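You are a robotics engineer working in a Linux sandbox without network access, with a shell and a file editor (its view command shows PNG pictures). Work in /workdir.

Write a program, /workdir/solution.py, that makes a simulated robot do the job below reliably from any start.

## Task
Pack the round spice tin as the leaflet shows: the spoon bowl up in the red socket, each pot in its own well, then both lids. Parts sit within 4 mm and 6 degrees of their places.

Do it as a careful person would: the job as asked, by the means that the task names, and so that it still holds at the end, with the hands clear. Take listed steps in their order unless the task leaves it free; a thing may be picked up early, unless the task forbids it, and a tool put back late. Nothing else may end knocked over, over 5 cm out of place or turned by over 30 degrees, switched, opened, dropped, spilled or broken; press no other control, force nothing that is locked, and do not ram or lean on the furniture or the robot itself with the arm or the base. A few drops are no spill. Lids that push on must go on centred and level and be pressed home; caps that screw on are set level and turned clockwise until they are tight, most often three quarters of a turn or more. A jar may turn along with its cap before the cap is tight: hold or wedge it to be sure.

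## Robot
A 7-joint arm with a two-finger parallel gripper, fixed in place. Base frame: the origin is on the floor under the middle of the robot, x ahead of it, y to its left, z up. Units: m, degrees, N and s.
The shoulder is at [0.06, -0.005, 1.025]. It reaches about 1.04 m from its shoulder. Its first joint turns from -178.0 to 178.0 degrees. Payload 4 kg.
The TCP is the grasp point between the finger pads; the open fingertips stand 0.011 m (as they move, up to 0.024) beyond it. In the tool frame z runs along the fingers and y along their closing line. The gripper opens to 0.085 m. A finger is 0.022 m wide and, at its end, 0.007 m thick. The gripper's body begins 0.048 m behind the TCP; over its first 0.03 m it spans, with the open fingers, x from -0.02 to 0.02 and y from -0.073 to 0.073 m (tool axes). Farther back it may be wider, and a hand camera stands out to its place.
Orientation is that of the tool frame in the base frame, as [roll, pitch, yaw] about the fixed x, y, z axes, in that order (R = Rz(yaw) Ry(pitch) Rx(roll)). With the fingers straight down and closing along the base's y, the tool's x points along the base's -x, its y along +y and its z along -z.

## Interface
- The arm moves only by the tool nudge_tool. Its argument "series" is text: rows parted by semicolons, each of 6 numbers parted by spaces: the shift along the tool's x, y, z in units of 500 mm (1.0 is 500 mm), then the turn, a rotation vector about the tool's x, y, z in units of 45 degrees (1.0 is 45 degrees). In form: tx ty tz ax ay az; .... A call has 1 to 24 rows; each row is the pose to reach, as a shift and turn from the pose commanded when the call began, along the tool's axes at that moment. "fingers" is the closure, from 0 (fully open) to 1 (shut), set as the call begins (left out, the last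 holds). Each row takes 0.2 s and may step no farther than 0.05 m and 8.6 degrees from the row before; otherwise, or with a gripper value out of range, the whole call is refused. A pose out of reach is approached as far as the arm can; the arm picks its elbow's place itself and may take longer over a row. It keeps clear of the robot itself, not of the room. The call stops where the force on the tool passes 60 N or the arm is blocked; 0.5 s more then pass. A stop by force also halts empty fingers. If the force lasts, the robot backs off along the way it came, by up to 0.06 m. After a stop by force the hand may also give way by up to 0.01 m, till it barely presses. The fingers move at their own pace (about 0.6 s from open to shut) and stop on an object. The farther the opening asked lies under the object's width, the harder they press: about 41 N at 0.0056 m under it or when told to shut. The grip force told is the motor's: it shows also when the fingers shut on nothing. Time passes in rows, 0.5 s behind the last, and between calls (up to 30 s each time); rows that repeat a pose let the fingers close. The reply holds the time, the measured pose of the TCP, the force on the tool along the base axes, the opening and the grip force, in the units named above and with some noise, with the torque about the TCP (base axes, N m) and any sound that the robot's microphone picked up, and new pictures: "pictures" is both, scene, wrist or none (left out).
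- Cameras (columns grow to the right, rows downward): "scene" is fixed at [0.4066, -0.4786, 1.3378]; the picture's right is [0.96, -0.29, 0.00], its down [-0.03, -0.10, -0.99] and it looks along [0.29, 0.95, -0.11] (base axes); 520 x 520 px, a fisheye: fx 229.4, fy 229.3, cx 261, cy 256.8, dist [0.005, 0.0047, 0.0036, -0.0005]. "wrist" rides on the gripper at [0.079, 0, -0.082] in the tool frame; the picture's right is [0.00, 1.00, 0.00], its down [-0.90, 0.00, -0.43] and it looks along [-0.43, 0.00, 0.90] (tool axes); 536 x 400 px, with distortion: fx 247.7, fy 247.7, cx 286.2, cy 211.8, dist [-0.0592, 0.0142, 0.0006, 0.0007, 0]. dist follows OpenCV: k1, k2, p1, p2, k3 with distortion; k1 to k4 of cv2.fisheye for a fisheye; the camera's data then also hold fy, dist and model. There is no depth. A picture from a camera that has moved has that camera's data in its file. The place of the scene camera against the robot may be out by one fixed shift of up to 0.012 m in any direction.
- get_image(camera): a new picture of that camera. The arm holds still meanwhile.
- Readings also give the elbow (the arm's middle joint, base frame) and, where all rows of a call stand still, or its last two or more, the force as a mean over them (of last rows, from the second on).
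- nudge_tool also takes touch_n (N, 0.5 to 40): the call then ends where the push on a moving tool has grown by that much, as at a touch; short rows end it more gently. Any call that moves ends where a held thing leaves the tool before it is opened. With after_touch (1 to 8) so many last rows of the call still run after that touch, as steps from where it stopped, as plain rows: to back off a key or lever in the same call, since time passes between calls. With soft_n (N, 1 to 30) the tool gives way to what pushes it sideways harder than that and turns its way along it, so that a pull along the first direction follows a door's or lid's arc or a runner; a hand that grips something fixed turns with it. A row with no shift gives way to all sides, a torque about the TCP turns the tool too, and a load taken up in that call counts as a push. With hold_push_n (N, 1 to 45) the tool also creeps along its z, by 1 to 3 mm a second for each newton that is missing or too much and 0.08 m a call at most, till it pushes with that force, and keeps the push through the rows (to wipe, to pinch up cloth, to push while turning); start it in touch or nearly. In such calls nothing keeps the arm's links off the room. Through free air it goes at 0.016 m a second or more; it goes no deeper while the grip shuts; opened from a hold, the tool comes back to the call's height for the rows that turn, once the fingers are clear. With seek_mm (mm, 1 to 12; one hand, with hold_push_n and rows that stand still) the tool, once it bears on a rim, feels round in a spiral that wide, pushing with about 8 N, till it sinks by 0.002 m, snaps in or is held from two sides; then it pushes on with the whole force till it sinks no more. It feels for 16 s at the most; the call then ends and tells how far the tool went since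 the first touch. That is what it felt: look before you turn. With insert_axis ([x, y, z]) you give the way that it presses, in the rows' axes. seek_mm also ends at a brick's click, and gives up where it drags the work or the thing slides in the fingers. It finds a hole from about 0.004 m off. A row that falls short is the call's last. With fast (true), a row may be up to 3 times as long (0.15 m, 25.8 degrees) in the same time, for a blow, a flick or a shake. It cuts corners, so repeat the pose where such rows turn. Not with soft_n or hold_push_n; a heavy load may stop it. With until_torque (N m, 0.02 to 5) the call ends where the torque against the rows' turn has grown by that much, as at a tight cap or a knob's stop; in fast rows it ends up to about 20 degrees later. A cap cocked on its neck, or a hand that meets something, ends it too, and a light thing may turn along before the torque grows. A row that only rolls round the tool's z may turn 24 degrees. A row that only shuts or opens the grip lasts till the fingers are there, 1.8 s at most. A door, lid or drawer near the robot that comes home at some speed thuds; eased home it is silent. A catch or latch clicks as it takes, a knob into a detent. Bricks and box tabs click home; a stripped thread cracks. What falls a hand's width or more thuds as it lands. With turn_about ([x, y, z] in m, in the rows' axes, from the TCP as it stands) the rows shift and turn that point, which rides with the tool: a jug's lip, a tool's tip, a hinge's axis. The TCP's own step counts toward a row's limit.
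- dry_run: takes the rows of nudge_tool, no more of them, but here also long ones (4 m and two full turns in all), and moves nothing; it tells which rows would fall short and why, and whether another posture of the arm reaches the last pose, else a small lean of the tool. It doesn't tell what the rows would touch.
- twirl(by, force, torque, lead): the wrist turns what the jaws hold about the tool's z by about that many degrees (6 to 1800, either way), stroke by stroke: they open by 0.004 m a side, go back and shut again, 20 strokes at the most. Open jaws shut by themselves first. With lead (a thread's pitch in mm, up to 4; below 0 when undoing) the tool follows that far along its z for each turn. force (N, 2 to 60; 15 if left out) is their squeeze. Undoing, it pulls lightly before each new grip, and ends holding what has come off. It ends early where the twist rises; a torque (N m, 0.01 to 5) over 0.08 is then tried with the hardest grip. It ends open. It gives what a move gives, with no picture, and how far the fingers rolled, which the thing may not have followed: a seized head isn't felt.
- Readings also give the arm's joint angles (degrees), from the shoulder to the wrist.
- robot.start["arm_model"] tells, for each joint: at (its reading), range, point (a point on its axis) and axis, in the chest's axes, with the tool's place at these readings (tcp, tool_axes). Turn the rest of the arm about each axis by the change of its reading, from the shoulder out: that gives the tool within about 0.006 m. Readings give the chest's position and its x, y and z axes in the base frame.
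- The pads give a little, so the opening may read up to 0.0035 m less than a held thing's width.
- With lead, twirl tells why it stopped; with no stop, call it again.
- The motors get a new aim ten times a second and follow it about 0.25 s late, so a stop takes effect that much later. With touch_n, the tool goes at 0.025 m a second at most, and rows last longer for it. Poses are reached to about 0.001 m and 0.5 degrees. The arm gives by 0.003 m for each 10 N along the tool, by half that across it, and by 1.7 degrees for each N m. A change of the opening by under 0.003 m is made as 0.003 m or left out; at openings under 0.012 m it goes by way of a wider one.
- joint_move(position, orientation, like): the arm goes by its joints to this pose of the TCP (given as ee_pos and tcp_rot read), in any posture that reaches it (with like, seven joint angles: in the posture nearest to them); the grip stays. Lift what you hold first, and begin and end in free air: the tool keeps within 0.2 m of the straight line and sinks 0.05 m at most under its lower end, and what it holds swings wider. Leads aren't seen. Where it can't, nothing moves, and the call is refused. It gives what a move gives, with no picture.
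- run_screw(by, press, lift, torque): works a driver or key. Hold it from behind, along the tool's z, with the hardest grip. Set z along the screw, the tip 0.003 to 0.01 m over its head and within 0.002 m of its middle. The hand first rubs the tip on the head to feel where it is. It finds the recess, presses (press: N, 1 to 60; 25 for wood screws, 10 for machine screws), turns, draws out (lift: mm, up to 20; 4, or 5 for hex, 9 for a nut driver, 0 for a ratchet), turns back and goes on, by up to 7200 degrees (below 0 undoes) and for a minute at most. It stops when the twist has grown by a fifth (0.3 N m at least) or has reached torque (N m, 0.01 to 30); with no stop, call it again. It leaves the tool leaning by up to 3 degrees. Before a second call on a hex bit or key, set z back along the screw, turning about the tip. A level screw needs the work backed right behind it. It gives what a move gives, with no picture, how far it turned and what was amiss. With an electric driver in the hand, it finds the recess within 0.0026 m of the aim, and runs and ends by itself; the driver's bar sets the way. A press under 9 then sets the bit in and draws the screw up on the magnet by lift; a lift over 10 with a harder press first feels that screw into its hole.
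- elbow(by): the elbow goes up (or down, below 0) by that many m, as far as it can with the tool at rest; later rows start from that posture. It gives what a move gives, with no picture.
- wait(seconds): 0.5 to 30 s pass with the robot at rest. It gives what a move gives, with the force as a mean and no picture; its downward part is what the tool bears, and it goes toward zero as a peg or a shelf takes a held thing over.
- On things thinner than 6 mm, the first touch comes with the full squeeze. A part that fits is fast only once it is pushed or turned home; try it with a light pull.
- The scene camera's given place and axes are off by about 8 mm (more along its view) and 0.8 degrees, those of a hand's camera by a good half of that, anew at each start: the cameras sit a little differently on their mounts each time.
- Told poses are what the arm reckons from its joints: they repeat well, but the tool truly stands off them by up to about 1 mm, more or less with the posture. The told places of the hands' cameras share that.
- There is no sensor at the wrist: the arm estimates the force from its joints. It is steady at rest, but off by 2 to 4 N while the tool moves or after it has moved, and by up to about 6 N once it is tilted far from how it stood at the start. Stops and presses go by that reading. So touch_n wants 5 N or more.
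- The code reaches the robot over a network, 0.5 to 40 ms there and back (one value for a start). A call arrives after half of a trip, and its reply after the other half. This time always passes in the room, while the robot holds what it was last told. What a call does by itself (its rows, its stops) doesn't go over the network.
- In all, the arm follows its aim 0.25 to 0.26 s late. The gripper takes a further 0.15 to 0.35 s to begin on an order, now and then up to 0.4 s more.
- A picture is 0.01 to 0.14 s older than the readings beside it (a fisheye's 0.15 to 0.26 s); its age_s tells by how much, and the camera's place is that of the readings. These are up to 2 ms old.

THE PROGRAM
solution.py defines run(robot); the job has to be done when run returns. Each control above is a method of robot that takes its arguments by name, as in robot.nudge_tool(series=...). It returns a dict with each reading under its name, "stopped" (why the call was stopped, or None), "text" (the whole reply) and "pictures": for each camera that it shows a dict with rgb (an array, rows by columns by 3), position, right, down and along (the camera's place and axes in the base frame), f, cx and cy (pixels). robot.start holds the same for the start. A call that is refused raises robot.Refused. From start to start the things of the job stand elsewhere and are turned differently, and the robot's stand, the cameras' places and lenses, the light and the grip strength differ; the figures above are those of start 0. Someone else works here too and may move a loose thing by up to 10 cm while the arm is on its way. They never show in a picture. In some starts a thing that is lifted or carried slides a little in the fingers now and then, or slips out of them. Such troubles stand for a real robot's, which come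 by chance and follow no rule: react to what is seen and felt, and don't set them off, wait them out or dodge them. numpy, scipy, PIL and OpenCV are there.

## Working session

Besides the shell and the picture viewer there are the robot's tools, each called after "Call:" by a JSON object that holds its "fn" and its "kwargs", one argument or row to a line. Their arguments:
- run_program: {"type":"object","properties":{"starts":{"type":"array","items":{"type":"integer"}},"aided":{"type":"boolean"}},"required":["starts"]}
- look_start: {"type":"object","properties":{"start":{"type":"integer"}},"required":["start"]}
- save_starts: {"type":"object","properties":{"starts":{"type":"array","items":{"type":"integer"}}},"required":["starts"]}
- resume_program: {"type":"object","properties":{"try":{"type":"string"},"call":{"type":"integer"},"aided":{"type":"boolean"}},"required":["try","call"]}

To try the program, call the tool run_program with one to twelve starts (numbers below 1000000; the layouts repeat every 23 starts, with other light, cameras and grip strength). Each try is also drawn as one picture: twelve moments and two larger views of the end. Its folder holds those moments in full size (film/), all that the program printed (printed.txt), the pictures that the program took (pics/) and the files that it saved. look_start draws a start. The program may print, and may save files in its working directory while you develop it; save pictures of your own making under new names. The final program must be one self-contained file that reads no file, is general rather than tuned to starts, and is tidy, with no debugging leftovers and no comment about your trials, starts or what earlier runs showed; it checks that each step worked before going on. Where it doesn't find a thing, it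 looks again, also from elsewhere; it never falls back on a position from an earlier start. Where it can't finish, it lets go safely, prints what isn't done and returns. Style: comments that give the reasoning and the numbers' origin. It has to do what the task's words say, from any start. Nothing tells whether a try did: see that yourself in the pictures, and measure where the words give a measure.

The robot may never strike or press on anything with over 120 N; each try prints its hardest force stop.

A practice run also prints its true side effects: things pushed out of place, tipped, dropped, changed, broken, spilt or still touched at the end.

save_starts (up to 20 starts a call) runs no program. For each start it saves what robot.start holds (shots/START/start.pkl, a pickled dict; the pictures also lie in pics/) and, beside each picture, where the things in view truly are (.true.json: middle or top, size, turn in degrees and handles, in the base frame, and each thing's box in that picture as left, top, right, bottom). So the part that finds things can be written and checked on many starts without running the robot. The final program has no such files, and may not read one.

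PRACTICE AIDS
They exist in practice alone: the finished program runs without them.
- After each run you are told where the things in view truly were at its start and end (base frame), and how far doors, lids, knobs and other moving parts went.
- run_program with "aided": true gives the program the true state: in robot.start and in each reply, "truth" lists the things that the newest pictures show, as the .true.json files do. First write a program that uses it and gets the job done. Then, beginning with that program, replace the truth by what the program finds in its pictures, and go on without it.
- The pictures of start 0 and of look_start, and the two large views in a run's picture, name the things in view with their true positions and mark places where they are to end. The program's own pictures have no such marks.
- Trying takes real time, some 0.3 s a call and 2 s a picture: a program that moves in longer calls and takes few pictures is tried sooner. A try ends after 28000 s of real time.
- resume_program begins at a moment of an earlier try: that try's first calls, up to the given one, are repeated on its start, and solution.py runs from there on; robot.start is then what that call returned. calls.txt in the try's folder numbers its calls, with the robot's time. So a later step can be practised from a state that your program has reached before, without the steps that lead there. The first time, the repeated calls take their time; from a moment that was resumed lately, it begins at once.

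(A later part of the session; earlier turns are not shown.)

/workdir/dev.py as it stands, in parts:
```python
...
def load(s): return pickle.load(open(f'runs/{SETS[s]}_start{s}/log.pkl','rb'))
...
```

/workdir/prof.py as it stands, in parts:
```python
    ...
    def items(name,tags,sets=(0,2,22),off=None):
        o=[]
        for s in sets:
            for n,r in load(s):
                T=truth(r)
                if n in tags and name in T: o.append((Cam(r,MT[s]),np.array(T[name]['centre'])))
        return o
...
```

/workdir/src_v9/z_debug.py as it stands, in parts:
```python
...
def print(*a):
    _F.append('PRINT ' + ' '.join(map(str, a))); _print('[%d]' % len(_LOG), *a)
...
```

Call:
{"fn": "run_program", "kwargs": {
  "starts": [100,101,102,103,104,105,106,107,108,109]
}}

```text
start 100: the program ran to its end; ended at 368 s after 169 calls; force stops 0; side effects: none; picture: runs/040_start100/film.png
truly, at the start (base frame, m): round spice tin middle [0.618, 0.174, 0.832], turned -90.0 degrees; white spice pot middle [0.692, 0.329, 0.816], turned -90.0 degrees; yellow spice pot middle [0.77, 0.082, 0.807], turned 97.0 degrees; red spice pot middle [0.548, 0.406, 0.816], turned -90.0 degrees; green spice pot middle [0.544, 0.329, 0.816], turned -90.0 degrees; brown spice pot middle [0.688, 0.406, 0.816], turned -90.0 degrees; black spice pot middle [0.618, 0.324, 0.816], turned -90.0 degrees; orange spice pot middle [0.618, 0.401, 0.816], turned -90.0 degrees; brass spice spoon middle [0.668, 0.021, 0.822], turned -90.0 degrees; clear inner lid middle [0.594, 0.601, 0.798], turned -7.0 degrees; steel tin lid middle [0.645, -0.176, 0.807], turned -2.0 degrees; long blue board middle [0.618, 0.194, 0.784], turned -90.0 degrees; spoon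 rest middle [0.668, 0.022, 0.8], turned -90.0 degrees
truly, at the end (base frame, m): round spice tin middle [0.618, 0.174, 0.832], turned -90.0 degrees; steel tin lid middle [0.618, 0.175, 0.885], turned 29.0 degrees; long blue board middle [0.618, 0.194, 0.784], turned -90.0 degrees; spoon rest middle [0.668, 0.022, 0.8], turned -90.0 degrees
truly, parts that move: kettle switch turns from 0 (shut) to 14 (open) degrees: -0 at the start, -0 to -0 on the way, -0 at the end; kettle lid turns from 0 (shut) to 82 (open) degrees: -0 at the start, -0 to -0 on the way, -0 at the end; dial turns from 0 (shut) to 355 (open) degrees: 0 at the start, 0 to 0 on the way, 0 at the end
The tin is packed and closed.

start 101: the program ran to its end; ended at 368 s after 169 calls; force stops 0; side effects: none; picture: runs/040_start101/film.png
truly, at the start (base frame, m): round spice tin middle [0.568, 0.174, 0.832], turned -90.0 degrees; white spice pot middle [0.642, 0.329, 0.816], turned -90.0 degrees; yellow spice pot middle [0.518, 0.022, 0.816], turned -90.0 degrees; red spice pot middle [0.474, 0.432, 0.816], turned -170.0 degrees; green spice pot middle [0.471, 0.324, 0.816], turned -81.0 degrees; brown spice pot middle [0.638, 0.406, 0.816], turned -90.0 degrees; black spice pot middle [0.724, 0.069, 0.807], turned -159.0 degrees; orange spice pot middle [0.568, 0.401, 0.816], turned -90.0 degrees; brass spice spoon middle [0.618, 0.021, 0.822], turned -90.0 degrees; clear inner lid middle [0.568, 0.554, 0.798], turned -90.0 degrees; steel tin lid middle [0.552, -0.219, 0.807], turned -92.0 degrees
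truly, at the end (base frame, m): round spice tin middle [0.568, 0.174, 0.832], turned -90.0 degrees; steel tin lid middle [0.568, 0.175, 0.885], turned -53.0 degrees; long blue board middle [0.568, 0.194, 0.784], turned -90.0 degrees; spoon rest middle [0.618, 0.022, 0.8], turned -90.0 degrees
truly, parts that move: kettle switch turns from 0 (shut) to 14 (open) degrees: -0 at the start, -0 to -0 on the way, -0 at the end; kettle lid turns from 0 (shut) to 82 (open) degrees: -0 at the start, -0 to -0 on the way, -0 at the end; dial turns from 0 (shut) to 355 (open) degrees: 0 at the start, 0 to 0 on the way, 0 at the end
The tin is packed and closed.

start 102: the program ran to its end; ended at 373 s after 169 calls; force stops 0; side effects: none; picture: runs/040_start102/film.png
truly, at the start (base frame, m): round spice tin middle [0.568, 0.024, 0.832], turned -90.0 degrees; white spice pot middle [0.642, 0.179, 0.816], turned -90.0 degrees; yellow spice pot middle [0.48, -0.146, 0.816], turned -106.0 degrees; red spice pot middle [0.498, 0.256, 0.816], turned -90.0 degrees; green spice pot middle [0.494, 0.179, 0.816], turned -90.0 degrees; brown spice pot middle [0.638, 0.256, 0.816], turned -90.0 degrees; black spice pot middle [0.568, 0.174, 0.816], turned -90.0 degrees; orange spice pot middle [0.568, 0.251, 0.816], turned -90.0 degrees; brass spice spoon middle [0.618, -0.129, 0.822], turned -90.0 degrees; clear inner lid middle [0.54, 0.446, 0.798], turned 104.0 degrees; steel tin lid middle [0.586, -0.326, 0.807], turned 7.0 degrees; long blue board middle [0.568, 0.044, 0.784], turned -90.0 degrees; spoon rest middle [0.618, -0.128, 0.8], turned -90.0 degrees; spice leaflet middle [0.78, 0.24, 0.913], turned -90.0 degrees
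truly, at the end (base frame, m): round spice tin middle [0.568, 0.024, 0.832], turned -90.0 degrees; steel tin lid middle [0.567, 0.024, 0.885], turned 38.0 degrees; long blue board middle [0.568, 0.044, 0.784], turned -90.0 degrees; spice leaflet middle [0.78, 0.24, 0.913], turned -90.0 degrees; spoon rest middle [0.618, -0.128, 0.8], turned -90.0 degrees
truly, parts that move: kettle switch turns from 0 (shut) to 14 (open) degrees: -0 at the start, -0 to -0 on the way, -0 at the end; kettle lid turns from 0 (shut) to 82 (open) degrees: -0 at the start, -0 to -0 on the way, -0 at the end; dial turns from 0 (shut) to 355 (open) degrees: 0 at the start, 0 to 0 on the way, 0 at the end
The tin is packed and closed.

start 103: the program ran to its end; ended at 430 s after 194 calls; force stops 0; side effects: none; picture: runs/040_start103/film.png
truly, at the start (base frame, m): round spice tin middle [0.668, 0.124, 0.832], turned -90.0 degrees; white spice pot middle [0.742, 0.279, 0.816], turned -90.0 degrees; yellow spice pot middle [0.587, -0.005, 0.816], turned 111.0 degrees; red spice pot middle [0.598, 0.356, 0.816], turned -90.0 degrees; green spice pot middle [0.594, 0.279, 0.816], turned -90.0 degrees; brown spice pot middle [0.738, 0.356, 0.816], turned -90.0 degrees; black spice pot middle [0.668, 0.274, 0.816], turned -90.0 degrees; orange spice pot middle [0.668, 0.351, 0.816], turned -90.0 degrees; clear inner lid middle [0.623, 0.541, 0.798], turned -52.0 degrees; steel tin lid middle [0.663, -0.274, 0.807], turned -148.0 degrees; long blue board middle [0.668, 0.144, 0.784], turned -90.0 degrees
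truly, at the end (base frame, m): round spice tin middle [0.668, 0.124, 0.832], turned -90.0 degrees; steel tin lid middle [0.667, 0.124, 0.885], turned -108.0 degrees; long blue board middle [0.668, 0.144, 0.784], turned -90.0 degrees; spoon rest middle [0.718, -0.028, 0.8], turned -90.0 degrees
truly, parts that move: kettle switch turns from 0 (shut) to 14 (open) degrees: -0 at the start, -0 to -0 on the way, -0 at the end; kettle lid turns from 0 (shut) to 82 (open) degrees: -0 at the start, -0 to -0 on the way, -0 at the end; dial turns from 0 (shut) to 355 (open) degrees: 0 at the start, 0 to 0 on the way, 0 at the end
green: it slipped out of the fingers
The tin is packed and closed.

start 104: the program ran to its end; ended at 398 s after 180 calls; force stops 0; side effects: none; picture: runs/040_start104/film.png
truly, at the start (base frame, m): round spice tin middle [0.668, 0.074, 0.832], turned -90.0 degrees; white spice pot middle [0.742, 0.229, 0.816], turned -90.0 degrees; yellow spice pot middle [0.618, -0.078, 0.816], turned -90.0 degrees; red spice pot middle [0.598, 0.306, 0.816], turned -90.0 degrees; green spice pot middle [0.569, 0.221, 0.816], turned 49.0 degrees; brown spice pot middle [0.738, 0.306, 0.816], turned -90.0 degrees; black spice pot middle [0.668, 0.224, 0.816], turned -90.0 degrees; orange spice pot middle [0.668, 0.301, 0.816], turned -90.0 degrees; brass spice spoon middle [0.718, -0.079, 0.822], turned -90.0 degrees; clear inner lid middle [0.619, 0.495, 0.798], turned 163.0 degrees; steel tin lid middle [0.657, -0.288, 0.807], turned -43.0 degrees
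truly, at the end (base frame, m): round spice tin middle [0.668, 0.074, 0.832], turned -90.0 degrees; steel tin lid middle [0.668, 0.075, 0.885], turned -18.0 degrees; long blue board middle [0.668, 0.094, 0.784], turned -90.0 degrees; spoon rest middle [0.718, -0.078, 0.8], turned -90.0 degrees
truly, parts that move: kettle switch turns from 0 (shut) to 14 (open) degrees: -0 at the start, -0 to -0 on the way, -0 at the end; dial turns from 0 (shut) to 355 (open) degrees: 0 at the start, 0 to 0 on the way, 0 at the end; kettle lid turns from 0 (shut) to 82 (open) degrees: -0 at the start, -0 to -0 on the way, -0 at the end
red: it slipped out of the fingers
The tin is packed and closed.

start 105: the program ran to its end; ended at 366 s after 169 calls; force stops 0; side effects: none; picture: runs/040_start105/film.png
truly, at the start (base frame, m): round spice tin middle [0.568, 0.224, 0.832], turned -90.0 degrees; white spice pot middle [0.642, 0.379, 0.816], turned -90.0 degrees; yellow spice pot middle [0.673, 0.087, 0.816], turned 7.0 degrees; red spice pot middle [0.471, 0.454, 0.816], turned 60.0 degrees; green spice pot middle [0.47, 0.365, 0.816], turned -176.0 degrees; brown spice pot middle [0.638, 0.456, 0.816], turned -90.0 degrees; black spice pot middle [0.568, 0.374, 0.816], turned -90.0 degrees; orange spice pot middle [0.568, 0.451, 0.816], turned -90.0 degrees; brass spice spoon middle [0.618, 0.071, 0.822], turned -90.0 degrees; clear inner lid middle [0.568, 0.604, 0.798], turned -90.0 degrees; steel tin lid middle [0.529, -0.095, 0.807], turned 129.0 degrees
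truly, at the end (base frame, m): round spice tin middle [0.568, 0.224, 0.832], turned -90.0 degrees; steel tin lid middle [0.568, 0.224, 0.885], turned 170.0 degrees; spoon rest middle [0.618, 0.072, 0.8], turned -90.0 degrees; long blue board middle [0.568, 0.244, 0.784], turned -90.0 degrees
truly, parts that move: kettle lid turns from 0 (shut) to 82 (open) degrees: -0 at the start, -0 to -0 on the way, -0 at the end; dial turns from 0 (shut) to 355 (open) degrees: 0 at the start, 0 to 0 on the way, 0 at the end
The tin is packed and closed.

start 106: the program ran to its end; ended at 426 s after 188 calls; force stops 0; side effects: none; picture: runs/040_start106/film.png
truly, at the start (base frame, m): round spice tin middle [0.618, 0.124, 0.832], turned -90.0 degrees; white spice pot middle [0.692, 0.279, 0.816], turned -90.0 degrees; yellow spice pot middle [0.659, -0.088, 0.816], turned -5.0 degrees; red spice pot middle [0.548, 0.356, 0.816], turned -90.0 degrees; green spice pot middle [0.511, 0.283, 0.816], turned 85.0 degrees; brown spice pot middle [0.688, 0.356, 0.816], turned -90.0 degrees; black spice pot middle [0.618, 0.274, 0.816], turned -90.0 degrees; orange spice pot middle [0.618, 0.351, 0.816], turned -90.0 degrees; clear inner lid middle [0.572, 0.554, 0.798], turned 33.0 degrees; steel tin lid middle [0.613, -0.283, 0.807], turned 61.0 degrees
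truly, at the end (base frame, m): round spice tin middle [0.618, 0.124, 0.832], turned -90.0 degrees; steel tin lid middle [0.618, 0.124, 0.885], turned 102.0 degrees; long blue board middle [0.618, 0.144, 0.784], turned -90.0 degrees; spoon rest middle [0.668, -0.028, 0.8], turned -90.0 degrees
truly, parts that move: kettle switch turns from 0 (shut) to 14 (open) degrees: -0 at the start, -0 to -0 on the way, -0 at the end; kettle lid turns from 0 (shut) to 82 (open) degrees: -0 at the start, -0 to -0 on the way, -0 at the end; dial turns from 0 (shut) to 355 (open) degrees: 0 at the start, 0 to 0 on the way, 0 at the end
red: it slipped out of the fingers
The tin is packed and closed.

start 107: the program ran to its end; ended at 366 s after 168 calls; force stops 0; side effects: none; picture: runs/040_start107/film.png
truly, at the start (base frame, m): round spice tin middle [0.618, 0.074, 0.832], turned -90.0 degrees; white spice pot middle [0.692, 0.229, 0.816], turned -90.0 degrees; yellow spice pot middle [0.568, -0.078, 0.816], turned -90.0 degrees; red spice pot middle [0.535, 0.347, 0.816], turned -174.0 degrees; green spice pot middle [0.544, 0.229, 0.816], turned -90.0 degrees; brown spice pot middle [0.688, 0.306, 0.816], turned -90.0 degrees; black spice pot middle [0.618, 0.224, 0.816], turned -90.0 degrees; orange spice pot middle [0.618, 0.301, 0.816], turned -90.0 degrees; brass spice spoon middle [0.668, -0.079, 0.822], turned -90.0 degrees; clear inner lid middle [0.589, 0.493, 0.798], turned -97.0 degrees; steel tin lid middle [0.618, -0.251, 0.807], turned -90.0 degrees; spoon rest middle [0.668, -0.078, 0.8], turned -90.0 degrees; long blue board middle [0.618, 0.094, 0.784], turned -90.0 degrees
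truly, at the end (base frame, m): round spice tin middle [0.618, 0.074, 0.832], turned -90.0 degrees; steel tin lid middle [0.617, 0.074, 0.885], turned -51.0 degrees; long blue board middle [0.618, 0.094, 0.784], turned -90.0 degrees; spoon rest middle [0.668, -0.078, 0.8], turned -90.0 degrees; spice leaflet middle [0.83, 0.29, 0.913], turned -90.0 degrees
truly, parts that move: kettle switch turns from 0 (shut) to 14 (open) degrees: -0 at the start, -0 to -0 on the way, -0 at the end; kettle lid turns from 0 (shut) to 82 (open) degrees: -0 at the start, -0 to -0 on the way, -0 at the end; dial turns from 0 (shut) to 355 (open) degrees: 0 at the start, 0 to 0 on the way, 0 at the end
The tin is packed and closed.

start 108: the program ran to its end; ended at 369 s after 168 calls; force stops 0; side effects: none; picture: runs/040_start108/film.png
truly, at the start (base frame, m): round spice tin middle [0.568, 0.224, 0.832], turned -90.0 degrees; white spice pot middle [0.716, 0.175, 0.807], turned -38.0 degrees; yellow spice pot middle [0.709, 0.051, 0.809], turned 77.0 degrees; red spice pot middle [0.498, 0.456, 0.816], turned -90.0 degrees; green spice pot middle [0.467, 0.377, 0.816], turned -103.0 degrees; brown spice pot middle [0.625, 0.414, 0.816], turned 78.0 degrees; black spice pot middle [0.568, 0.374, 0.816], turned -90.0 degrees; orange spice pot middle [0.568, 0.451, 0.816], turned -90.0 degrees; brass spice spoon middle [0.618, 0.071, 0.822], turned -90.0 degrees; clear inner lid middle [0.568, 0.604, 0.798], turned -90.0 degrees; steel tin lid middle [0.557, -0.153, 0.807], turned 112.0 degrees; long blue board middle [0.568, 0.244, 0.784], turned -90.0 degrees; spoon rest middle [0.618, 0.072, 0.8], turned -90.0 degrees; spice leaflet middle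 [0.78, 0.44, 0.913], turned -90.0 degrees; foil sachet middle [0.809, 0.16, 0.784], turned -99.0 degrees
truly, at the end (base frame, m): round spice tin middle [0.568, 0.224, 0.832], turned -90.0 degrees; steel tin lid middle [0.567, 0.223, 0.885], turned 159.0 degrees; spoon rest middle [0.618, 0.072, 0.8], turned -90.0 degrees; long blue board middle [0.568, 0.244, 0.784], turned -90.0 degrees
truly, parts that move: kettle switch turns from 0 (shut) to 14 (open) degrees: -0 at the start, -0 to -0 on the way, -0 at the end; dial turns from 0 (shut) to 355 (open) degrees: 0 at the start, 0 to 0 on the way, 0 at the end
The tin is packed and closed.

start 109: the program ran to its end; ended at 443 s after 196 calls; force stops 0; side effects: none; picture: runs/040_start109/film.png
truly, at the start (base frame, m): round spice tin middle [0.618, 0.024, 0.832], turned -90.0 degrees; white spice pot middle [0.692, 0.179, 0.816], turned -90.0 degrees; yellow spice pot middle [0.521, -0.133, 0.816], turned 140.0 degrees; red spice pot middle [0.548, 0.256, 0.816], turned -90.0 degrees; green spice pot middle [0.544, 0.179, 0.816], turned -90.0 degrees; brown spice pot middle [0.688, 0.256, 0.816], turned -90.0 degrees; black spice pot middle [0.618, 0.174, 0.816], turned -90.0 degrees; orange spice pot middle [0.618, 0.251, 0.816], turned -90.0 degrees; brass spice spoon middle [0.668, -0.129, 0.822], turned -90.0 degrees; clear inner lid middle [0.606, 0.432, 0.798], turned -177.0 degrees; steel tin lid middle [0.591, -0.299, 0.807], turned 178.0 degrees; long blue board middle [0.618, 0.044, 0.784], turned -90.0 degrees; spoon rest middle [0.668, -0.128, 0.8], turned -90.0 degrees; spice leaflet middle [0.83, 0.24, 0.913], turned -90.0 degrees
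truly, at the end (base frame, m): round spice tin middle [0.618, 0.024, 0.832], turned -90.0 degrees; steel tin lid middle [0.617, 0.023, 0.885], turned -149.0 degrees; long blue board middle [0.618, 0.044, 0.784], turned -90.0 degrees; spice leaflet middle [0.83, 0.24, 0.913], turned -90.0 degrees; spoon rest middle [0.668, -0.128, 0.8], turned -90.0 degrees
truly, parts that move: kettle switch turns from 0 (shut) to 14 (open) degrees: -0 at the start, -0 to -0 on the way, -0 at the end; kettle lid turns from 0 (shut) to 82 (open) degrees: -0 at the start, -0 to -0 on the way, -0 at the end
green: it slipped out of the fingers
green: it slipped out of the fingers
The tin is packed and closed.
```

```bash
cd /workdir && ls runs/040_start100 runs/040_start100/film; ls runs/040_start100/pics | tail -8; cat runs/040_start100/pics/$(ls runs/040_start100/pics | grep json | tail -1); tail -3 runs/040_start100/calls.txt | cut -c1-200
cat > chk.py <<'EOF'
"""chk.py <run prefix>: montage of the packed tin before and after the clear lid"""
import sys,glob,json,cv2,numpy as np
rows=[]
for d in sorted(glob.glob('runs/%s_start*'%sys.argv[1])):
    P=sorted(glob.glob(d+'/pics/*_wrist.png'))
    t=[]
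    for k in (-10,-5):
        im=cv2.imread(P[k]); j=json.load(open(P[k][:-4]+'.json'))
        cx,cy=int(j['cx']),int(j['cy']-j['f']*np.tan(np.radians(12)))
        im=cv2.copyMakeBorder(im,60,60,60,60,0)[cy-90:cy+210,cx-90:cx+210]
        im=cv2.convertScaleAbs(im,alpha=220/np.percentile(im,98))
        cv2.putText(im,d.split('start')[1],(4,18),0,0.6,(255,255,0),2); t.append(im)
    rows.append(np.vstack(t))
while len(rows)%5: rows.append(np.zeros_like(rows[0]))
cv2.imwrite('v/chk.png',np.vstack([np.hstack(rows[i:i+5]) for i in range(0,len(rows),5)]))
EOF
python chk.py 040
```

```text
runs/040_start100:
calls.txt
film
film.png
pics
printed.txt
solution.py

runs/040_start100/film:
00_0s.png
01_23s.png
02_53s.png
03_70s.png
04_94s.png
05_111s.png
06_143s.png
07_168s.png
08_214s.png
09_257s.png
10_319s.png
11_368s.png
188_wrist.json
188_wrist.png
191_wrist.json
191_wrist.png
196_wrist.json
196_wrist.png
205_wrist.json
205_wrist.png
{"position": [0.6169, 0.1731, 1.0455], "right": [0.3045, -0.9525, -0.0049], "down": [-0.9321, -0.299, 0.2046], "along": [-0.1963, -0.0578, -0.9789], "f": 247.7, "cx": 286.2, "cy": 211.8, "fy": 247.7, "dist": [-0.0592, 0.0142, 0.0006, 0.0007, 0], "model": "radial", "age_s": 0.03}167 364.1 s nudge_tool
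168 365.9 s nudge_tool
169 367.9 s nudge_tool
```

View /workdir/v/chk.png

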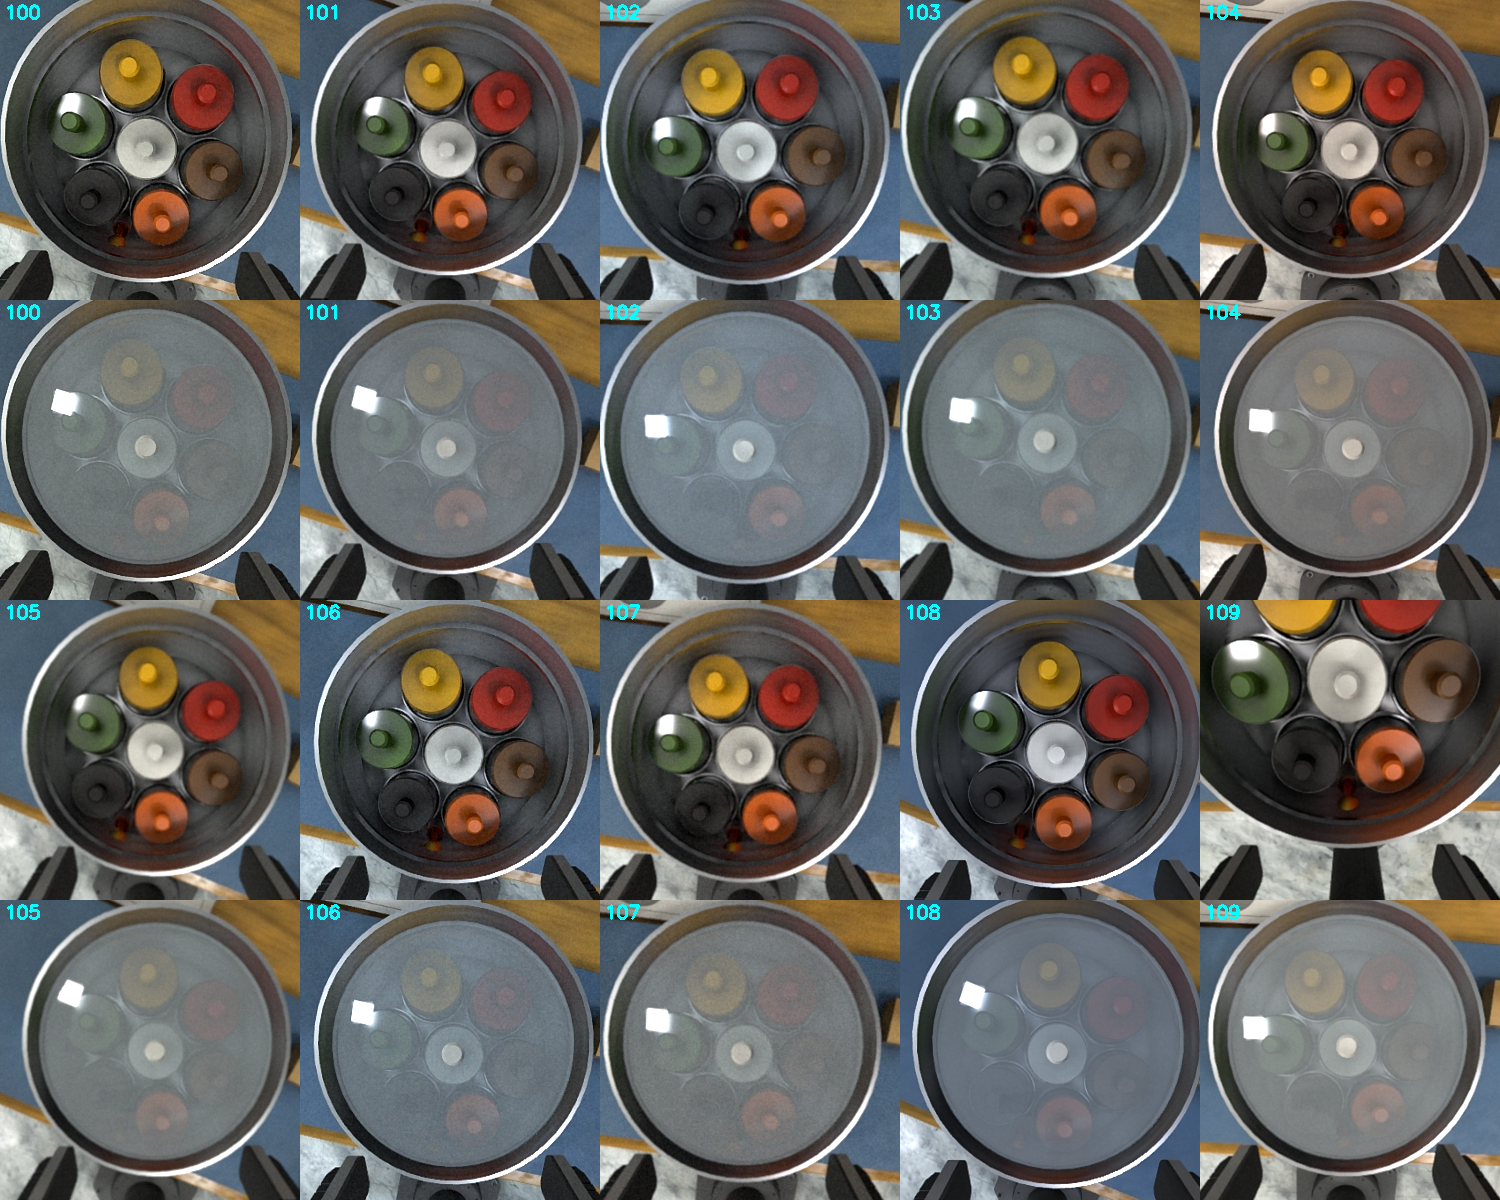

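```bash
cd /workdir && cp solution.py final_v9.py && cat > stub.py <<'EOF'
import numpy as np
W = {'red': 150, 'yellow': -150, 'white': None, 'brown': 90, 'green': -90, 'orange': 30, 'black': -30}
def run(robot):
    T = {t['name']: t for t in robot.start['truth']}
    tin = T['round spice tin']; c = np.array(tin['centre']); a = tin['yaw'] - 90
    u = lambda d: np.array([np.cos(np.radians(a + d)), np.sin(np.radians(a + d)), 0])
    G = {k + ' spice pot': (0 * c if d is None else 0.061 * u(d), 0.820) for k, d in W.items()}
    G['brass spice spoon'] = (0.078 * u(0), 0.822); G['clear inner lid'] = (0 * c, 0.862)
    out = []
    for k, (o, z) in G.items():
        if k in T:
            e = np.array(T[k]['centre']) - np.r_[(c + o)[:2], z]
            out.append('%s %.1fmm %sdeg' % (k.split()[0], 1000 * np.linalg.norm(e), T[k].get('tilt')))
        else:
            out.append(k.split()[0] + ' unseen')
    print('; '.join(out), 'spoon yaw', T.get('brass spice spoon', {}).get('yaw'))
EOF
cp stub.py solution.py; for d in runs/040_start*; do echo $d $(tail -1 $d/calls.txt); done; cat sm.py | head -30
```

```text
runs/040_start100 169 367.9 s nudge_tool
runs/040_start101 169 368.2 s nudge_tool
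runs/040_start102 169 372.6 s nudge_tool
runs/040_start103 194 430.4 s nudge_tool
runs/040_start104 180 398.4 s nudge_tool
runs/040_start105 169 366.3 s nudge_tool
runs/040_start106 188 425.6 s nudge_tool
runs/040_start107 168 365.5 s nudge_tool
runs/040_start108 168 369.2 s nudge_tool
runs/040_start109 196 443.3 s nudge_tool
import sys,re
from rl import *
for d in sorted(sum([glob.glob('/workdir/runs/%s*'%a) for a in sys.argv[1:]],[])):
    name=d.split('/')[-1]; R=Run(name)
    N=len(R.L); out=name+' '
    if any('truth' in l[2] for l in R.L):
        for n in STEPS:
            last=max([i for i,l in enumerate(R.L) if any(t['name']==TN[n] for t in l[2].get('truth',[]))],default=None)
            if last is None: out+=' %s ?'%n[:3]; continue
            T=R.truth(last+1); t=T[TN[n]]; sc=Scene(); sc.tin=R.tpose(last+1,'tin'); g=sc.goal(n); p=R.tpose(last+1,n)
            out+=' %s %.1f/%.0f/%d'%(n[:3],1000*level(p.at-g.at),1000*(p.at-g.at)[2],t['tilt'])+('y%.0f'%wrap(bearing(p.axes[:,0])-bearing(g.axes[:,0])) if n=='spoon' else '')
    print(out)
    txt=open(d+'/full.txt').read(); o='    '
    for k in ('confirm','follow_tin','orient_tin','follow_load','seated','settle_spoon'):
        v=sorted(float(x) for x in re.findall(r'fit %s (\S+)'%k,txt)); o+=' %s %s'%(k,v[:3])
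    print(o)
```

Call:
{"fn": "resume_program", "kwargs": {
  "try": "040_start100",
  "call": 152,
  "aided": true
}}

```text
start 100: the program ran to its end; ended at 336 s after 0 calls; force stops 0; side effects: none; picture: runs/041_start100/film.png
truly, at the start (base frame, m): round spice tin middle [0.618, 0.174, 0.832], turned -90.0 degrees; white spice pot middle [0.692, 0.329, 0.816], turned -90.0 degrees; yellow spice pot middle [0.77, 0.082, 0.807], turned 97.0 degrees; red spice pot middle [0.548, 0.406, 0.816], turned -90.0 degrees; green spice pot middle [0.544, 0.329, 0.816], turned -90.0 degrees; brown spice pot middle [0.688, 0.406, 0.816], turned -90.0 degrees; black spice pot middle [0.618, 0.324, 0.816], turned -90.0 degrees; orange spice pot middle [0.618, 0.401, 0.816], turned -90.0 degrees; brass spice spoon middle [0.668, 0.021, 0.822], turned -90.0 degrees; clear inner lid middle [0.594, 0.601, 0.798], turned -7.0 degrees; steel tin lid middle [0.645, -0.176, 0.807], turned -2.0 degrees; long blue board middle [0.618, 0.194, 0.784], turned -90.0 degrees; spoon rest middle [0.668, 0.022, 0.8], turned -90.0 degrees
truly, at the end (base frame, m): round spice tin middle [0.618, 0.174, 0.832], turned -90.0 degrees; white spice pot middle [0.617, 0.174, 0.82], turned -103.0 degrees; yellow spice pot middle [0.67, 0.204, 0.82], turned 106.0 degrees; red spice pot middle [0.671, 0.144, 0.82], turned -159.0 degrees; green spice pot middle [0.619, 0.235, 0.82], turned -35.0 degrees; brown spice pot middle [0.618, 0.114, 0.82], turned 162.0 degrees; black spice pot middle [0.564, 0.205, 0.82], turned -166.0 degrees; orange spice pot middle [0.565, 0.143, 0.82], turned -96.0 degrees; brass spice spoon middle [0.539, 0.174, 0.822],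 turned -90.0 degrees; clear inner lid middle [0.618, 0.174, 0.862], turned -42.0 degrees; steel tin lid middle [0.645, -0.176, 0.807], turned -2.0 degrees; long blue board middle [0.618, 0.194, 0.784], turned -90.0 degrees; spoon rest middle [0.668, 0.022, 0.8], turned -90.0 degrees; foil sachet middle [0.859, 0.11, 0.784], turned -99.0 degrees; spice leaflet middle [0.83, 0.39, 0.913], turned -90.0 degrees; teaspoon middle [0.845, -0.01, 0.787], turned -8.0 degrees
truly, parts that move: kettle switch turns from 0 (shut) to 14 (open) degrees: -0 at the start, -0 to -0 on the way, -0 at the end; kettle lid turns from 0 (shut) to 82 (open) degrees: -0 at the start, -0 to -0 on the way, -0 at the end
red 0.5mm 0deg; yellow 1.0mm 0deg; white 1.0mm 0deg; brown 1.0mm 0deg; green 1.0mm 0deg; orange 0.5mm 0deg; black 1.3mm 0deg; brass 1.0mm 0deg; clear 0.0mm 0deg spoon yaw -90.0
```

Call:
{"fn": "resume_program", "kwargs": {
  "try": "040_start101",
  "call": 152,
  "aided": true
}}

```text
start 101: the program ran to its end; ended at 337 s after 0 calls; force stops 0; side effects: none; picture: runs/042_start101/film.png
truly, at the start (base frame, m): round spice tin middle [0.568, 0.174, 0.832], turned -90.0 degrees; white spice pot middle [0.642, 0.329, 0.816], turned -90.0 degrees; yellow spice pot middle [0.518, 0.022, 0.816], turned -90.0 degrees; red spice pot middle [0.474, 0.432, 0.816], turned -170.0 degrees; green spice pot middle [0.471, 0.324, 0.816], turned -81.0 degrees; brown spice pot middle [0.638, 0.406, 0.816], turned -90.0 degrees; black spice pot middle [0.724, 0.069, 0.807], turned -159.0 degrees; orange spice pot middle [0.568, 0.401, 0.816], turned -90.0 degrees; brass spice spoon middle [0.618, 0.021, 0.822], turned -90.0 degrees; clear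 inner lid middle [0.568, 0.554, 0.798], turned -90.0 degrees; steel tin lid middle [0.552, -0.219, 0.807], turned -92.0 degrees
truly, at the end (base frame, m): round spice tin middle [0.568, 0.174, 0.832], turned -90.0 degrees; white spice pot middle [0.568, 0.173, 0.82], turned -106.0 degrees; yellow spice pot middle [0.62, 0.204, 0.82], turned -63.0 degrees; red spice pot middle [0.621, 0.143, 0.82], turned 114.0 degrees; green spice pot middle [0.568, 0.235, 0.82], turned -29.0 degrees; brown spice pot middle [0.568, 0.114, 0.82], turned 160.0 degrees; black spice pot middle [0.515, 0.205, 0.82], turned 164.0 degrees; orange spice pot middle [0.516, 0.143, 0.82], turned -98.0 degrees; brass spice spoon middle [0.489, 0.174, 0.822], turned -90.0 degrees; clear inner lid middle [0.569, 0.174, 0.862], turned -122.0 degrees; steel tin lid middle [0.552, -0.219, 0.807], turned -92.0 degrees; long blue board middle [0.568, 0.194, 0.784], turned -90.0 degrees; spoon rest middle [0.618, 0.022, 0.8], turned -90.0 degrees; foil sachet middle [0.809, 0.11, 0.784], turned -99.0 degrees; spice leaflet middle [0.78, 0.39, 0.913], turned -90.0 degrees; tear strip middle [0.849, 0.103, 0.784], turned -99.0 degrees
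truly, parts that move: kettle switch turns from 0 (shut) to 14 (open) degrees: -0 at the start, -0 to -0 on the way, -0 at the end; kettle lid turns from 0 (shut) to 82 (open) degrees: -0 at the start, -0 to -0 on the way, -0 at the end
red 0.5mm 0deg; yellow 1.0mm 0deg; white 1.0mm 0deg; brown 1.0mm 0deg; green 0.0mm 0deg; orange 1.0mm 0deg; black 0.5mm 0deg; brass 1.0mm 0deg; clear 1.0mm 0deg spoon yaw -90.0
```

Call:
{"fn": "resume_program", "kwargs": {
  "try": "040_start102",
  "call": 152,
  "aided": true
}}

```text
start 102: the program ran to its end; ended at 340 s after 0 calls; force stops 0; side effects: none; picture: runs/043_start102/film.png
truly, at the start (base frame, m): round spice tin middle [0.568, 0.024, 0.832], turned -90.0 degrees; white spice pot middle [0.642, 0.179, 0.816], turned -90.0 degrees; yellow spice pot middle [0.48, -0.146, 0.816], turned -106.0 degrees; red spice pot middle [0.498, 0.256, 0.816], turned -90.0 degrees; green spice pot middle [0.494, 0.179, 0.816], turned -90.0 degrees; brown spice pot middle [0.638, 0.256, 0.816], turned -90.0 degrees; black spice pot middle [0.568, 0.174, 0.816], turned -90.0 degrees; orange spice pot middle [0.568, 0.251, 0.816], turned -90.0 degrees; brass spice spoon middle [0.618, -0.129, 0.822], turned -90.0 degrees; clear inner lid middle [0.54, 0.446, 0.798], turned 104.0 degrees; steel tin lid middle [0.586, -0.326, 0.807], turned 7.0 degrees; long blue board middle [0.568, 0.044, 0.784], turned -90.0 degrees; spoon rest middle [0.618, -0.128, 0.8], turned -90.0 degrees; spice leaflet middle [0.78, 0.24, 0.913], turned -90.0 degrees
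truly, at the end (base frame, m): round spice tin middle [0.568, 0.024, 0.832], turned -90.0 degrees; white spice pot middle [0.568, 0.023, 0.82], turned -107.0 degrees; yellow spice pot middle [0.621, 0.054, 0.82], turned -57.0 degrees; red spice pot middle [0.62, -0.006, 0.82], turned -151.0 degrees; green spice pot middle [0.568, 0.085, 0.82], turned -23.0 degrees; brown spice pot middle [0.567, -0.036, 0.82], turned 155.0 degrees; black spice pot middle [0.514, 0.055, 0.82], turned -154.0 degrees; orange spice pot middle [0.515, -0.007, 0.82], turned -87.0 degrees; brass spice spoon middle [0.491, 0.025, 0.822], turned -89.0 degrees; clear inner lid middle [0.568, 0.024, 0.862], turned 61.0 degrees; steel tin lid middle [0.586, -0.326, 0.807], turned 7.0 degrees; long blue board middle [0.568, 0.044, 0.784], turned -90.0 degrees; spoon rest middle [0.618, -0.128, 0.8], turned -90.0 degrees; spice leaflet middle [0.78, 0.24, 0.913], turned -90.0 degrees; teaspoon middle [0.795, -0.16, 0.787], turned -8.0 degrees
truly, parts that move: kettle switch turns from 0 (shut) to 14 (open) degrees: -0 at the start, -0 to -0 on the way, -0 at the end; kettle lid turns from 0 (shut) to 82 (open) degrees: -0 at the start, -0 to -0 on the way, -0 at the end
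red 1.0mm 0deg; yellow 0.5mm 0deg; white 1.0mm 0deg; brown 1.4mm 0deg; green 0.0mm 0deg; orange 0.5mm 0deg; black 1.3mm 0deg; brass 1.4mm 3deg; clear 0.0mm 0deg spoon yaw -89.0
```

Call:
{"fn": "resume_program", "kwargs": {
  "try": "040_start103",
  "call": 177,
  "aided": true
}}

```text
start 103: the program ran to its end; ended at 398 s after 0 calls; force stops 0; side effects: none; picture: runs/044_start103/film.png
truly, at the start (base frame, m): round spice tin middle [0.668, 0.124, 0.832], turned -90.0 degrees; white spice pot middle [0.742, 0.279, 0.816], turned -90.0 degrees; yellow spice pot middle [0.587, -0.005, 0.816], turned 111.0 degrees; red spice pot middle [0.598, 0.356, 0.816], turned -90.0 degrees; green spice pot middle [0.594, 0.279, 0.816], turned -90.0 degrees; brown spice pot middle [0.738, 0.356, 0.816], turned -90.0 degrees; black spice pot middle [0.668, 0.274, 0.816], turned -90.0 degrees; orange spice pot middle [0.668, 0.351, 0.816], turned -90.0 degrees; clear inner lid middle [0.623, 0.541, 0.798], turned -52.0 degrees; steel tin lid middle [0.663, -0.274, 0.807], turned -148.0 degrees; long blue board middle [0.668, 0.144, 0.784], turned -90.0 degrees
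truly, at the end (base frame, m): round spice tin middle [0.668, 0.124, 0.832], turned -90.0 degrees; white spice pot middle [0.668, 0.124, 0.82], turned -98.0 degrees; yellow spice pot middle [0.721, 0.155, 0.82], turned 135.0 degrees; red spice pot middle [0.721, 0.095, 0.82], turned -154.0 degrees; green spice pot middle [0.668, 0.185, 0.82], turned -32.0 degrees; brown spice pot middle [0.668, 0.064, 0.82], turned 167.0 degrees; black spice pot middle [0.615, 0.155, 0.82], turned -160.0 degrees; orange spice pot middle [0.615, 0.093, 0.82], turned -93.0 degrees; brass spice spoon middle [0.589, 0.124, 0.822], turned -90.0 degrees; clear inner lid middle [0.669, 0.125, 0.862], turned -81.0 degrees; steel tin lid middle [0.663, -0.274, 0.807], turned -148.0 degrees; long blue board middle [0.668, 0.144, 0.784], turned -90.0 degrees; spoon rest middle [0.718, -0.028, 0.8], turned -90.0 degrees; foil sachet middle [0.909, 0.06, 0.784], turned -99.0 degrees; spice leaflet middle [0.88, 0.34, 0.913], turned -90.0 degrees; teaspoon middle [0.895, -0.06, 0.787], turned -8.0 degrees
truly, parts that move: kettle switch turns from 0 (shut) to 14 (open) degrees: -0 at the start, -0 to -0 on the way, -0 at the end; kettle lid turns from 0 (shut) to 82 (open) degrees: -0 at the start, -0 to -0 on the way, -0 at the end
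red 1.5mm 0deg; yellow 0.5mm 0deg; white 0.0mm 0deg; brown 1.0mm 0deg; green 0.0mm 0deg; orange 0.5mm 0deg; black 0.5mm 0deg; brass 1.0mm 0deg; clear 1.4mm 0deg spoon yaw -90.0
```

Call:
{"fn": "resume_program", "kwargs": {
  "try": "040_start104",
  "call": 163,
  "aided": true
}}

```text
start 104: the program ran to its end; ended at 367 s after 0 calls; force stops 0; side effects: none; picture: runs/045_start104/film.png
truly, at the start (base frame, m): round spice tin middle [0.668, 0.074, 0.832], turned -90.0 degrees; white spice pot middle [0.742, 0.229, 0.816], turned -90.0 degrees; yellow spice pot middle [0.618, -0.078, 0.816], turned -90.0 degrees; red spice pot middle [0.598, 0.306, 0.816], turned -90.0 degrees; green spice pot middle [0.569, 0.221, 0.816], turned 49.0 degrees; brown spice pot middle [0.738, 0.306, 0.816], turned -90.0 degrees; black spice pot middle [0.668, 0.224, 0.816], turned -90.0 degrees; orange spice pot middle [0.668, 0.301, 0.816], turned -90.0 degrees; brass spice spoon middle [0.718, -0.079, 0.822], turned -90.0 degrees; clear inner lid middle [0.619, 0.495, 0.798], turned 163.0 degrees; steel tin lid middle [0.657, -0.288, 0.807], turned -43.0 degrees
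truly, at the end (base frame, m): round spice tin middle [0.668, 0.074, 0.832], turned -90.0 degrees; white spice pot middle [0.667, 0.074, 0.82], turned -109.0 degrees; yellow spice pot middle [0.721, 0.104, 0.82], turned -52.0 degrees; red spice pot middle [0.721, 0.044, 0.82], turned -152.0 degrees; green spice pot middle [0.668, 0.135, 0.82], turned 116.0 degrees; brown spice pot middle [0.669, 0.013, 0.82], turned 170.0 degrees; black spice pot middle [0.615, 0.104, 0.82], turned -156.0 degrees; orange spice pot middle [0.615, 0.043, 0.82], turned -86.0 degrees; brass spice spoon middle [0.589, 0.075, 0.822], turned -89.0 degrees; clear inner lid middle [0.668, 0.073, 0.862], turned 121.0 degrees; steel tin lid middle [0.657, -0.288, 0.807], turned -43.0 degrees; long blue board middle [0.668, 0.094, 0.784], turned -90.0 degrees; spoon rest middle [0.718, -0.078, 0.8], turned -90.0 degrees; spice leaflet middle [0.88, 0.29, 0.913], turned -90.0 degrees; teaspoon middle [0.895, -0.11, 0.787], turned -8.0 degrees; sponge middle [0.88, -0.26, 0.796]
truly, parts that move: kettle switch turns from 0 (shut) to 14 (open) degrees: -0 at the start, -0 to -0 on the way, -0 at the end; kettle lid turns from 0 (shut) to 82 (open) degrees: -0 at the start, -0 to -0 on the way, -0 at the end
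red 0.5mm 0deg; yellow 0.5mm 0deg; white 1.0mm 0deg; brown 1.0mm 0deg; green 0.0mm 0deg; orange 0.5mm 0deg; black 0.5mm 0deg; brass 1.4mm 2deg; clear 1.0mm 0deg spoon yaw -89.0
```

Call:
{"fn": "resume_program", "kwargs": {
  "try": "040_start105",
  "call": 152,
  "aided": true
}}

```text
start 105: the program ran to its end; ended at 335 s after 0 calls; force stops 0; side effects: none; picture: runs/046_start105/film.png
truly, at the start (base frame, m): round spice tin middle [0.568, 0.224, 0.832], turned -90.0 degrees; white spice pot middle [0.642, 0.379, 0.816], turned -90.0 degrees; yellow spice pot middle [0.673, 0.087, 0.816], turned 7.0 degrees; red spice pot middle [0.471, 0.454, 0.816], turned 60.0 degrees; green spice pot middle [0.47, 0.365, 0.816], turned -176.0 degrees; brown spice pot middle [0.638, 0.456, 0.816], turned -90.0 degrees; black spice pot middle [0.568, 0.374, 0.816], turned -90.0 degrees; orange spice pot middle [0.568, 0.451, 0.816], turned -90.0 degrees; brass spice spoon middle [0.618, 0.071, 0.822], turned -90.0 degrees; clear inner lid middle [0.568, 0.604, 0.798], turned -90.0 degrees; steel tin lid middle [0.529, -0.095, 0.807], turned 129.0 degrees
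truly, at the end (base frame, m): round spice tin middle [0.568, 0.224, 0.832], turned -90.0 degrees; white spice pot middle [0.568, 0.224, 0.82], turned -94.0 degrees; yellow spice pot middle [0.621, 0.255, 0.82], turned 25.0 degrees; red spice pot middle [0.619, 0.193, 0.82], turned -18.0 degrees; green spice pot middle [0.567, 0.285, 0.82], turned -126.0 degrees; brown spice pot middle [0.568, 0.164, 0.82], turned 156.0 degrees; black spice pot middle [0.515, 0.256, 0.82], turned -157.0 degrees; orange spice pot middle [0.515, 0.193, 0.82], turned -102.0 degrees; brass spice spoon middle [0.489, 0.224, 0.822], turned -90.0 degrees; clear inner lid middle [0.568, 0.225, 0.862], turned -110.0 degrees; steel tin lid middle [0.529, -0.095, 0.807], turned 129.0 degrees; long blue board middle [0.568, 0.244, 0.784], turned -90.0 degrees; spoon rest middle [0.618, 0.072, 0.8], turned -90.0 degrees; foil sachet middle [0.809, 0.16, 0.784], turned -99.0 degrees; spice leaflet middle [0.78, 0.44, 0.913], turned -90.0 degrees; teaspoon middle [0.795, 0.04, 0.787], turned -8.0 degrees
truly, parts that move: kettle lid turns from 0 (shut) to 82 (open) degrees: -0 at the start, -0 to -0 on the way, -0 at the end
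red 1.9mm 0deg; yellow 0.5mm 0deg; white 0.0mm 0deg; brown 1.0mm 0deg; green 1.0mm 0deg; orange 0.5mm 0deg; black 1.5mm 0deg; brass 1.0mm 0deg; clear 1.0mm 0deg spoon yaw -90.0
```

Call:
{"fn": "resume_program", "kwargs": {
  "try": "040_start106",
  "call": 171,
  "aided": true
}}

```text
start 106: the program ran to its end; ended at 394 s after 0 calls; force stops 0; side effects: none; picture: runs/047_start106/film.png
truly, at the start (base frame, m): round spice tin middle [0.618, 0.124, 0.832], turned -90.0 degrees; white spice pot middle [0.692, 0.279, 0.816], turned -90.0 degrees; yellow spice pot middle [0.659, -0.088, 0.816], turned -5.0 degrees; red spice pot middle [0.548, 0.356, 0.816], turned -90.0 degrees; green spice pot middle [0.511, 0.283, 0.816], turned 85.0 degrees; brown spice pot middle [0.688, 0.356, 0.816], turned -90.0 degrees; black spice pot middle [0.618, 0.274, 0.816], turned -90.0 degrees; orange spice pot middle [0.618, 0.351, 0.816], turned -90.0 degrees; clear inner lid middle [0.572, 0.554, 0.798], turned 33.0 degrees; steel tin lid middle [0.613, -0.283, 0.807], turned 61.0 degrees
truly, at the end (base frame, m): round spice tin middle [0.618, 0.124, 0.832], turned -90.0 degrees; white spice pot middle [0.617, 0.123, 0.82], turned -99.0 degrees; yellow spice pot middle [0.671, 0.155, 0.82], turned 34.0 degrees; red spice pot middle [0.671, 0.094, 0.82], turned -158.0 degrees; green spice pot middle [0.617, 0.184, 0.82], turned 142.0 degrees; brown spice pot middle [0.618, 0.063, 0.82], turned 165.0 degrees; black spice pot middle [0.565, 0.155, 0.82], turned -161.0 degrees; orange spice pot middle [0.565, 0.093, 0.82], turned -94.0 degrees; brass spice spoon middle [0.539, 0.124, 0.822], turned -90.0 degrees; clear inner lid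 middle [0.619, 0.124, 0.862], turned 3.0 degrees; steel tin lid middle [0.613, -0.283, 0.807], turned 61.0 degrees; long blue board middle [0.618, 0.144, 0.784], turned -90.0 degrees; spoon rest middle [0.668, -0.028, 0.8], turned -90.0 degrees; foil sachet middle [0.859, 0.06, 0.784], turned -99.0 degrees; spice leaflet middle [0.83, 0.34, 0.913], turned -90.0 degrees; teaspoon middle [0.845, -0.06, 0.787], turned -8.0 degrees
truly, parts that move: kettle switch turns from 0 (shut) to 14 (open) degrees: -0 at the start, -0 to -0 on the way, -0 at the end; kettle lid turns from 0 (shut) to 82 (open) degrees: -0 at the start, -0 to -0 on the way, -0 at the end
red 0.5mm 0deg; yellow 0.5mm 0deg; white 1.4mm 0deg; brown 0.0mm 0deg; green 1.4mm 0deg; orange 0.5mm 0deg; black 0.5mm 0deg; brass 1.0mm 0deg; clear 1.0mm 0deg spoon yaw -90.0
```

Call:
{"fn": "resume_program", "kwargs": {
  "try": "040_start107",
  "call": 151,
  "aided": true
}}

```text
start 107: the program ran to its end; ended at 334 s after 0 calls; force stops 0; side effects: none; picture: runs/048_start107/film.png
truly, at the start (base frame, m): round spice tin middle [0.618, 0.074, 0.832], turned -90.0 degrees; white spice pot middle [0.692, 0.229, 0.816], turned -90.0 degrees; yellow spice pot middle [0.568, -0.078, 0.816], turned -90.0 degrees; red spice pot middle [0.535, 0.347, 0.816], turned -174.0 degrees; green spice pot middle [0.544, 0.229, 0.816], turned -90.0 degrees; brown spice pot middle [0.688, 0.306, 0.816], turned -90.0 degrees; black spice pot middle [0.618, 0.224, 0.816], turned -90.0 degrees; orange spice pot middle [0.618, 0.301, 0.816], turned -90.0 degrees; brass spice spoon middle [0.668, -0.079, 0.822], turned -90.0 degrees; clear inner lid middle [0.589, 0.493, 0.798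], turned -97.0 degrees; steel tin lid middle [0.618, -0.251, 0.807], turned -90.0 degrees; spoon rest middle [0.668, -0.078, 0.8], turned -90.0 degrees; long blue board middle [0.618, 0.094, 0.784], turned -90.0 degrees
truly, at the end (base frame, m): round spice tin middle [0.618, 0.074, 0.832], turned -90.0 degrees; white spice pot middle [0.617, 0.074, 0.82], turned -94.0 degrees; yellow spice pot middle [0.671, 0.104, 0.82], turned -52.0 degrees; red spice pot middle [0.671, 0.044, 0.82], turned 119.0 degrees; green spice pot middle [0.619, 0.135, 0.82], turned -25.0 degrees; brown spice pot middle [0.617, 0.014, 0.82], turned 154.0 degrees; black spice pot middle [0.564, 0.105, 0.82], turned -157.0 degrees; orange spice pot middle [0.565, 0.043, 0.82], turned -88.0 degrees; brass spice spoon middle [0.539, 0.074, 0.822], turned -90.0 degrees; clear inner lid middle [0.619, 0.074, 0.862], turned -124.0 degrees; steel tin lid middle [0.618, -0.251, 0.807], turned -90.0 degrees; long blue board middle [0.618, 0.094, 0.784], turned -90.0 degrees; spoon rest middle [0.668, -0.078, 0.8], turned -90.0 degrees; foil sachet middle [0.859, 0.01, 0.784], turned -99.0 degrees; spice leaflet middle [0.83, 0.29, 0.913], turned -90.0 degrees; teaspoon middle [0.845, -0.11, 0.787], turned -8.0 degrees
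truly, parts that move: kettle switch turns from 0 (shut) to 14 (open) degrees: -0 at the start, -0 to -0 on the way, -0 at the end; kettle lid turns from 0 (shut) to 82 (open) degrees: -0 at the start, -0 to -0 on the way, -0 at the end
red 0.5mm 0deg; yellow 0.5mm 0deg; white 1.0mm 0deg; brown 1.4mm 0deg; green 1.0mm 0deg; orange 0.5mm 0deg; black 1.3mm 0deg; brass 1.0mm 0deg; clear 1.0mm 0deg spoon yaw -90.0
```

Call:
{"fn": "resume_program", "kwargs": {
  "try": "040_start108",
  "call": 151,
  "aided": true
}}

```text
start 108: the program ran to its end; ended at 337 s after 0 calls; force stops 0; side effects: none; picture: runs/049_start108/film.png
truly, at the start (base frame, m): round spice tin middle [0.568, 0.224, 0.832], turned -90.0 degrees; white spice pot middle [0.716, 0.175, 0.807], turned -38.0 degrees; yellow spice pot middle [0.709, 0.051, 0.809], turned 77.0 degrees; red spice pot middle [0.498, 0.456, 0.816], turned -90.0 degrees; green spice pot middle [0.467, 0.377, 0.816], turned -103.0 degrees; brown spice pot middle [0.625, 0.414, 0.816], turned 78.0 degrees; black spice pot middle [0.568, 0.374, 0.816], turned -90.0 degrees; orange spice pot middle [0.568, 0.451, 0.816], turned -90.0 degrees; brass spice spoon middle [0.618, 0.071, 0.822], turned -90.0 degrees; clear inner lid middle [0.568, 0.604, 0.798], turned -90.0 degrees; steel tin lid middle [0.557, -0.153, 0.807], turned 112.0 degrees; long blue board middle [0.568, 0.244, 0.784], turned -90.0 degrees; spoon rest middle [0.618, 0.072, 0.8], turned -90.0 degrees; spice leaflet middle [0.78, 0.44, 0.913], turned -90.0 degrees; foil sachet middle [0.809, 0.16, 0.784], turned -99.0 degrees
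truly, at the end (base frame, m): round spice tin middle [0.568, 0.224, 0.832], turned -90.0 degrees; white spice pot middle [0.567, 0.223, 0.82], turned -8.0 degrees; yellow spice pot middle [0.621, 0.254, 0.82], turned 107.0 degrees; red spice pot middle [0.621, 0.194, 0.82], turned -166.0 degrees; green spice pot middle [0.568, 0.284, 0.82], turned -56.0 degrees; brown spice pot middle [0.568, 0.164, 0.82], turned -49.0 degrees; black spice pot middle [0.514, 0.255, 0.82], turned -157.0 degrees; orange spice pot middle [0.515, 0.193, 0.82], turned -102.0 degrees; brass spice spoon middle [0.489, 0.224, 0.822], turned -90.0 degrees; clear inner lid middle [0.569, 0.224, 0.862], turned -110.0 degrees; steel tin lid middle [0.557, -0.153, 0.807], turned 112.0 degrees; long blue board middle [0.568, 0.244, 0.784], turned -90.0 degrees; spoon rest middle [0.618, 0.072, 0.8], turned -90.0 degrees; foil sachet middle [0.809, 0.16, 0.784], turned -99.0 degrees; spice leaflet middle [0.78, 0.44, 0.913], turned -90.0 degrees; teaspoon middle [0.795, 0.04, 0.787], turned -8.0 degrees
truly, parts that move: kettle switch turns from 0 (shut) to 14 (open) degrees: -0 at the start, -0 to -0 on the way, -0 at the end
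red 0.5mm 0deg; yellow 0.5mm 0deg; white 1.4mm 0deg; brown 1.0mm 0deg; green 1.0mm 0deg; orange 0.5mm 0deg; black 1.3mm 0deg; brass 1.0mm 0deg; clear 1.0mm 0deg spoon yaw -90.0
```

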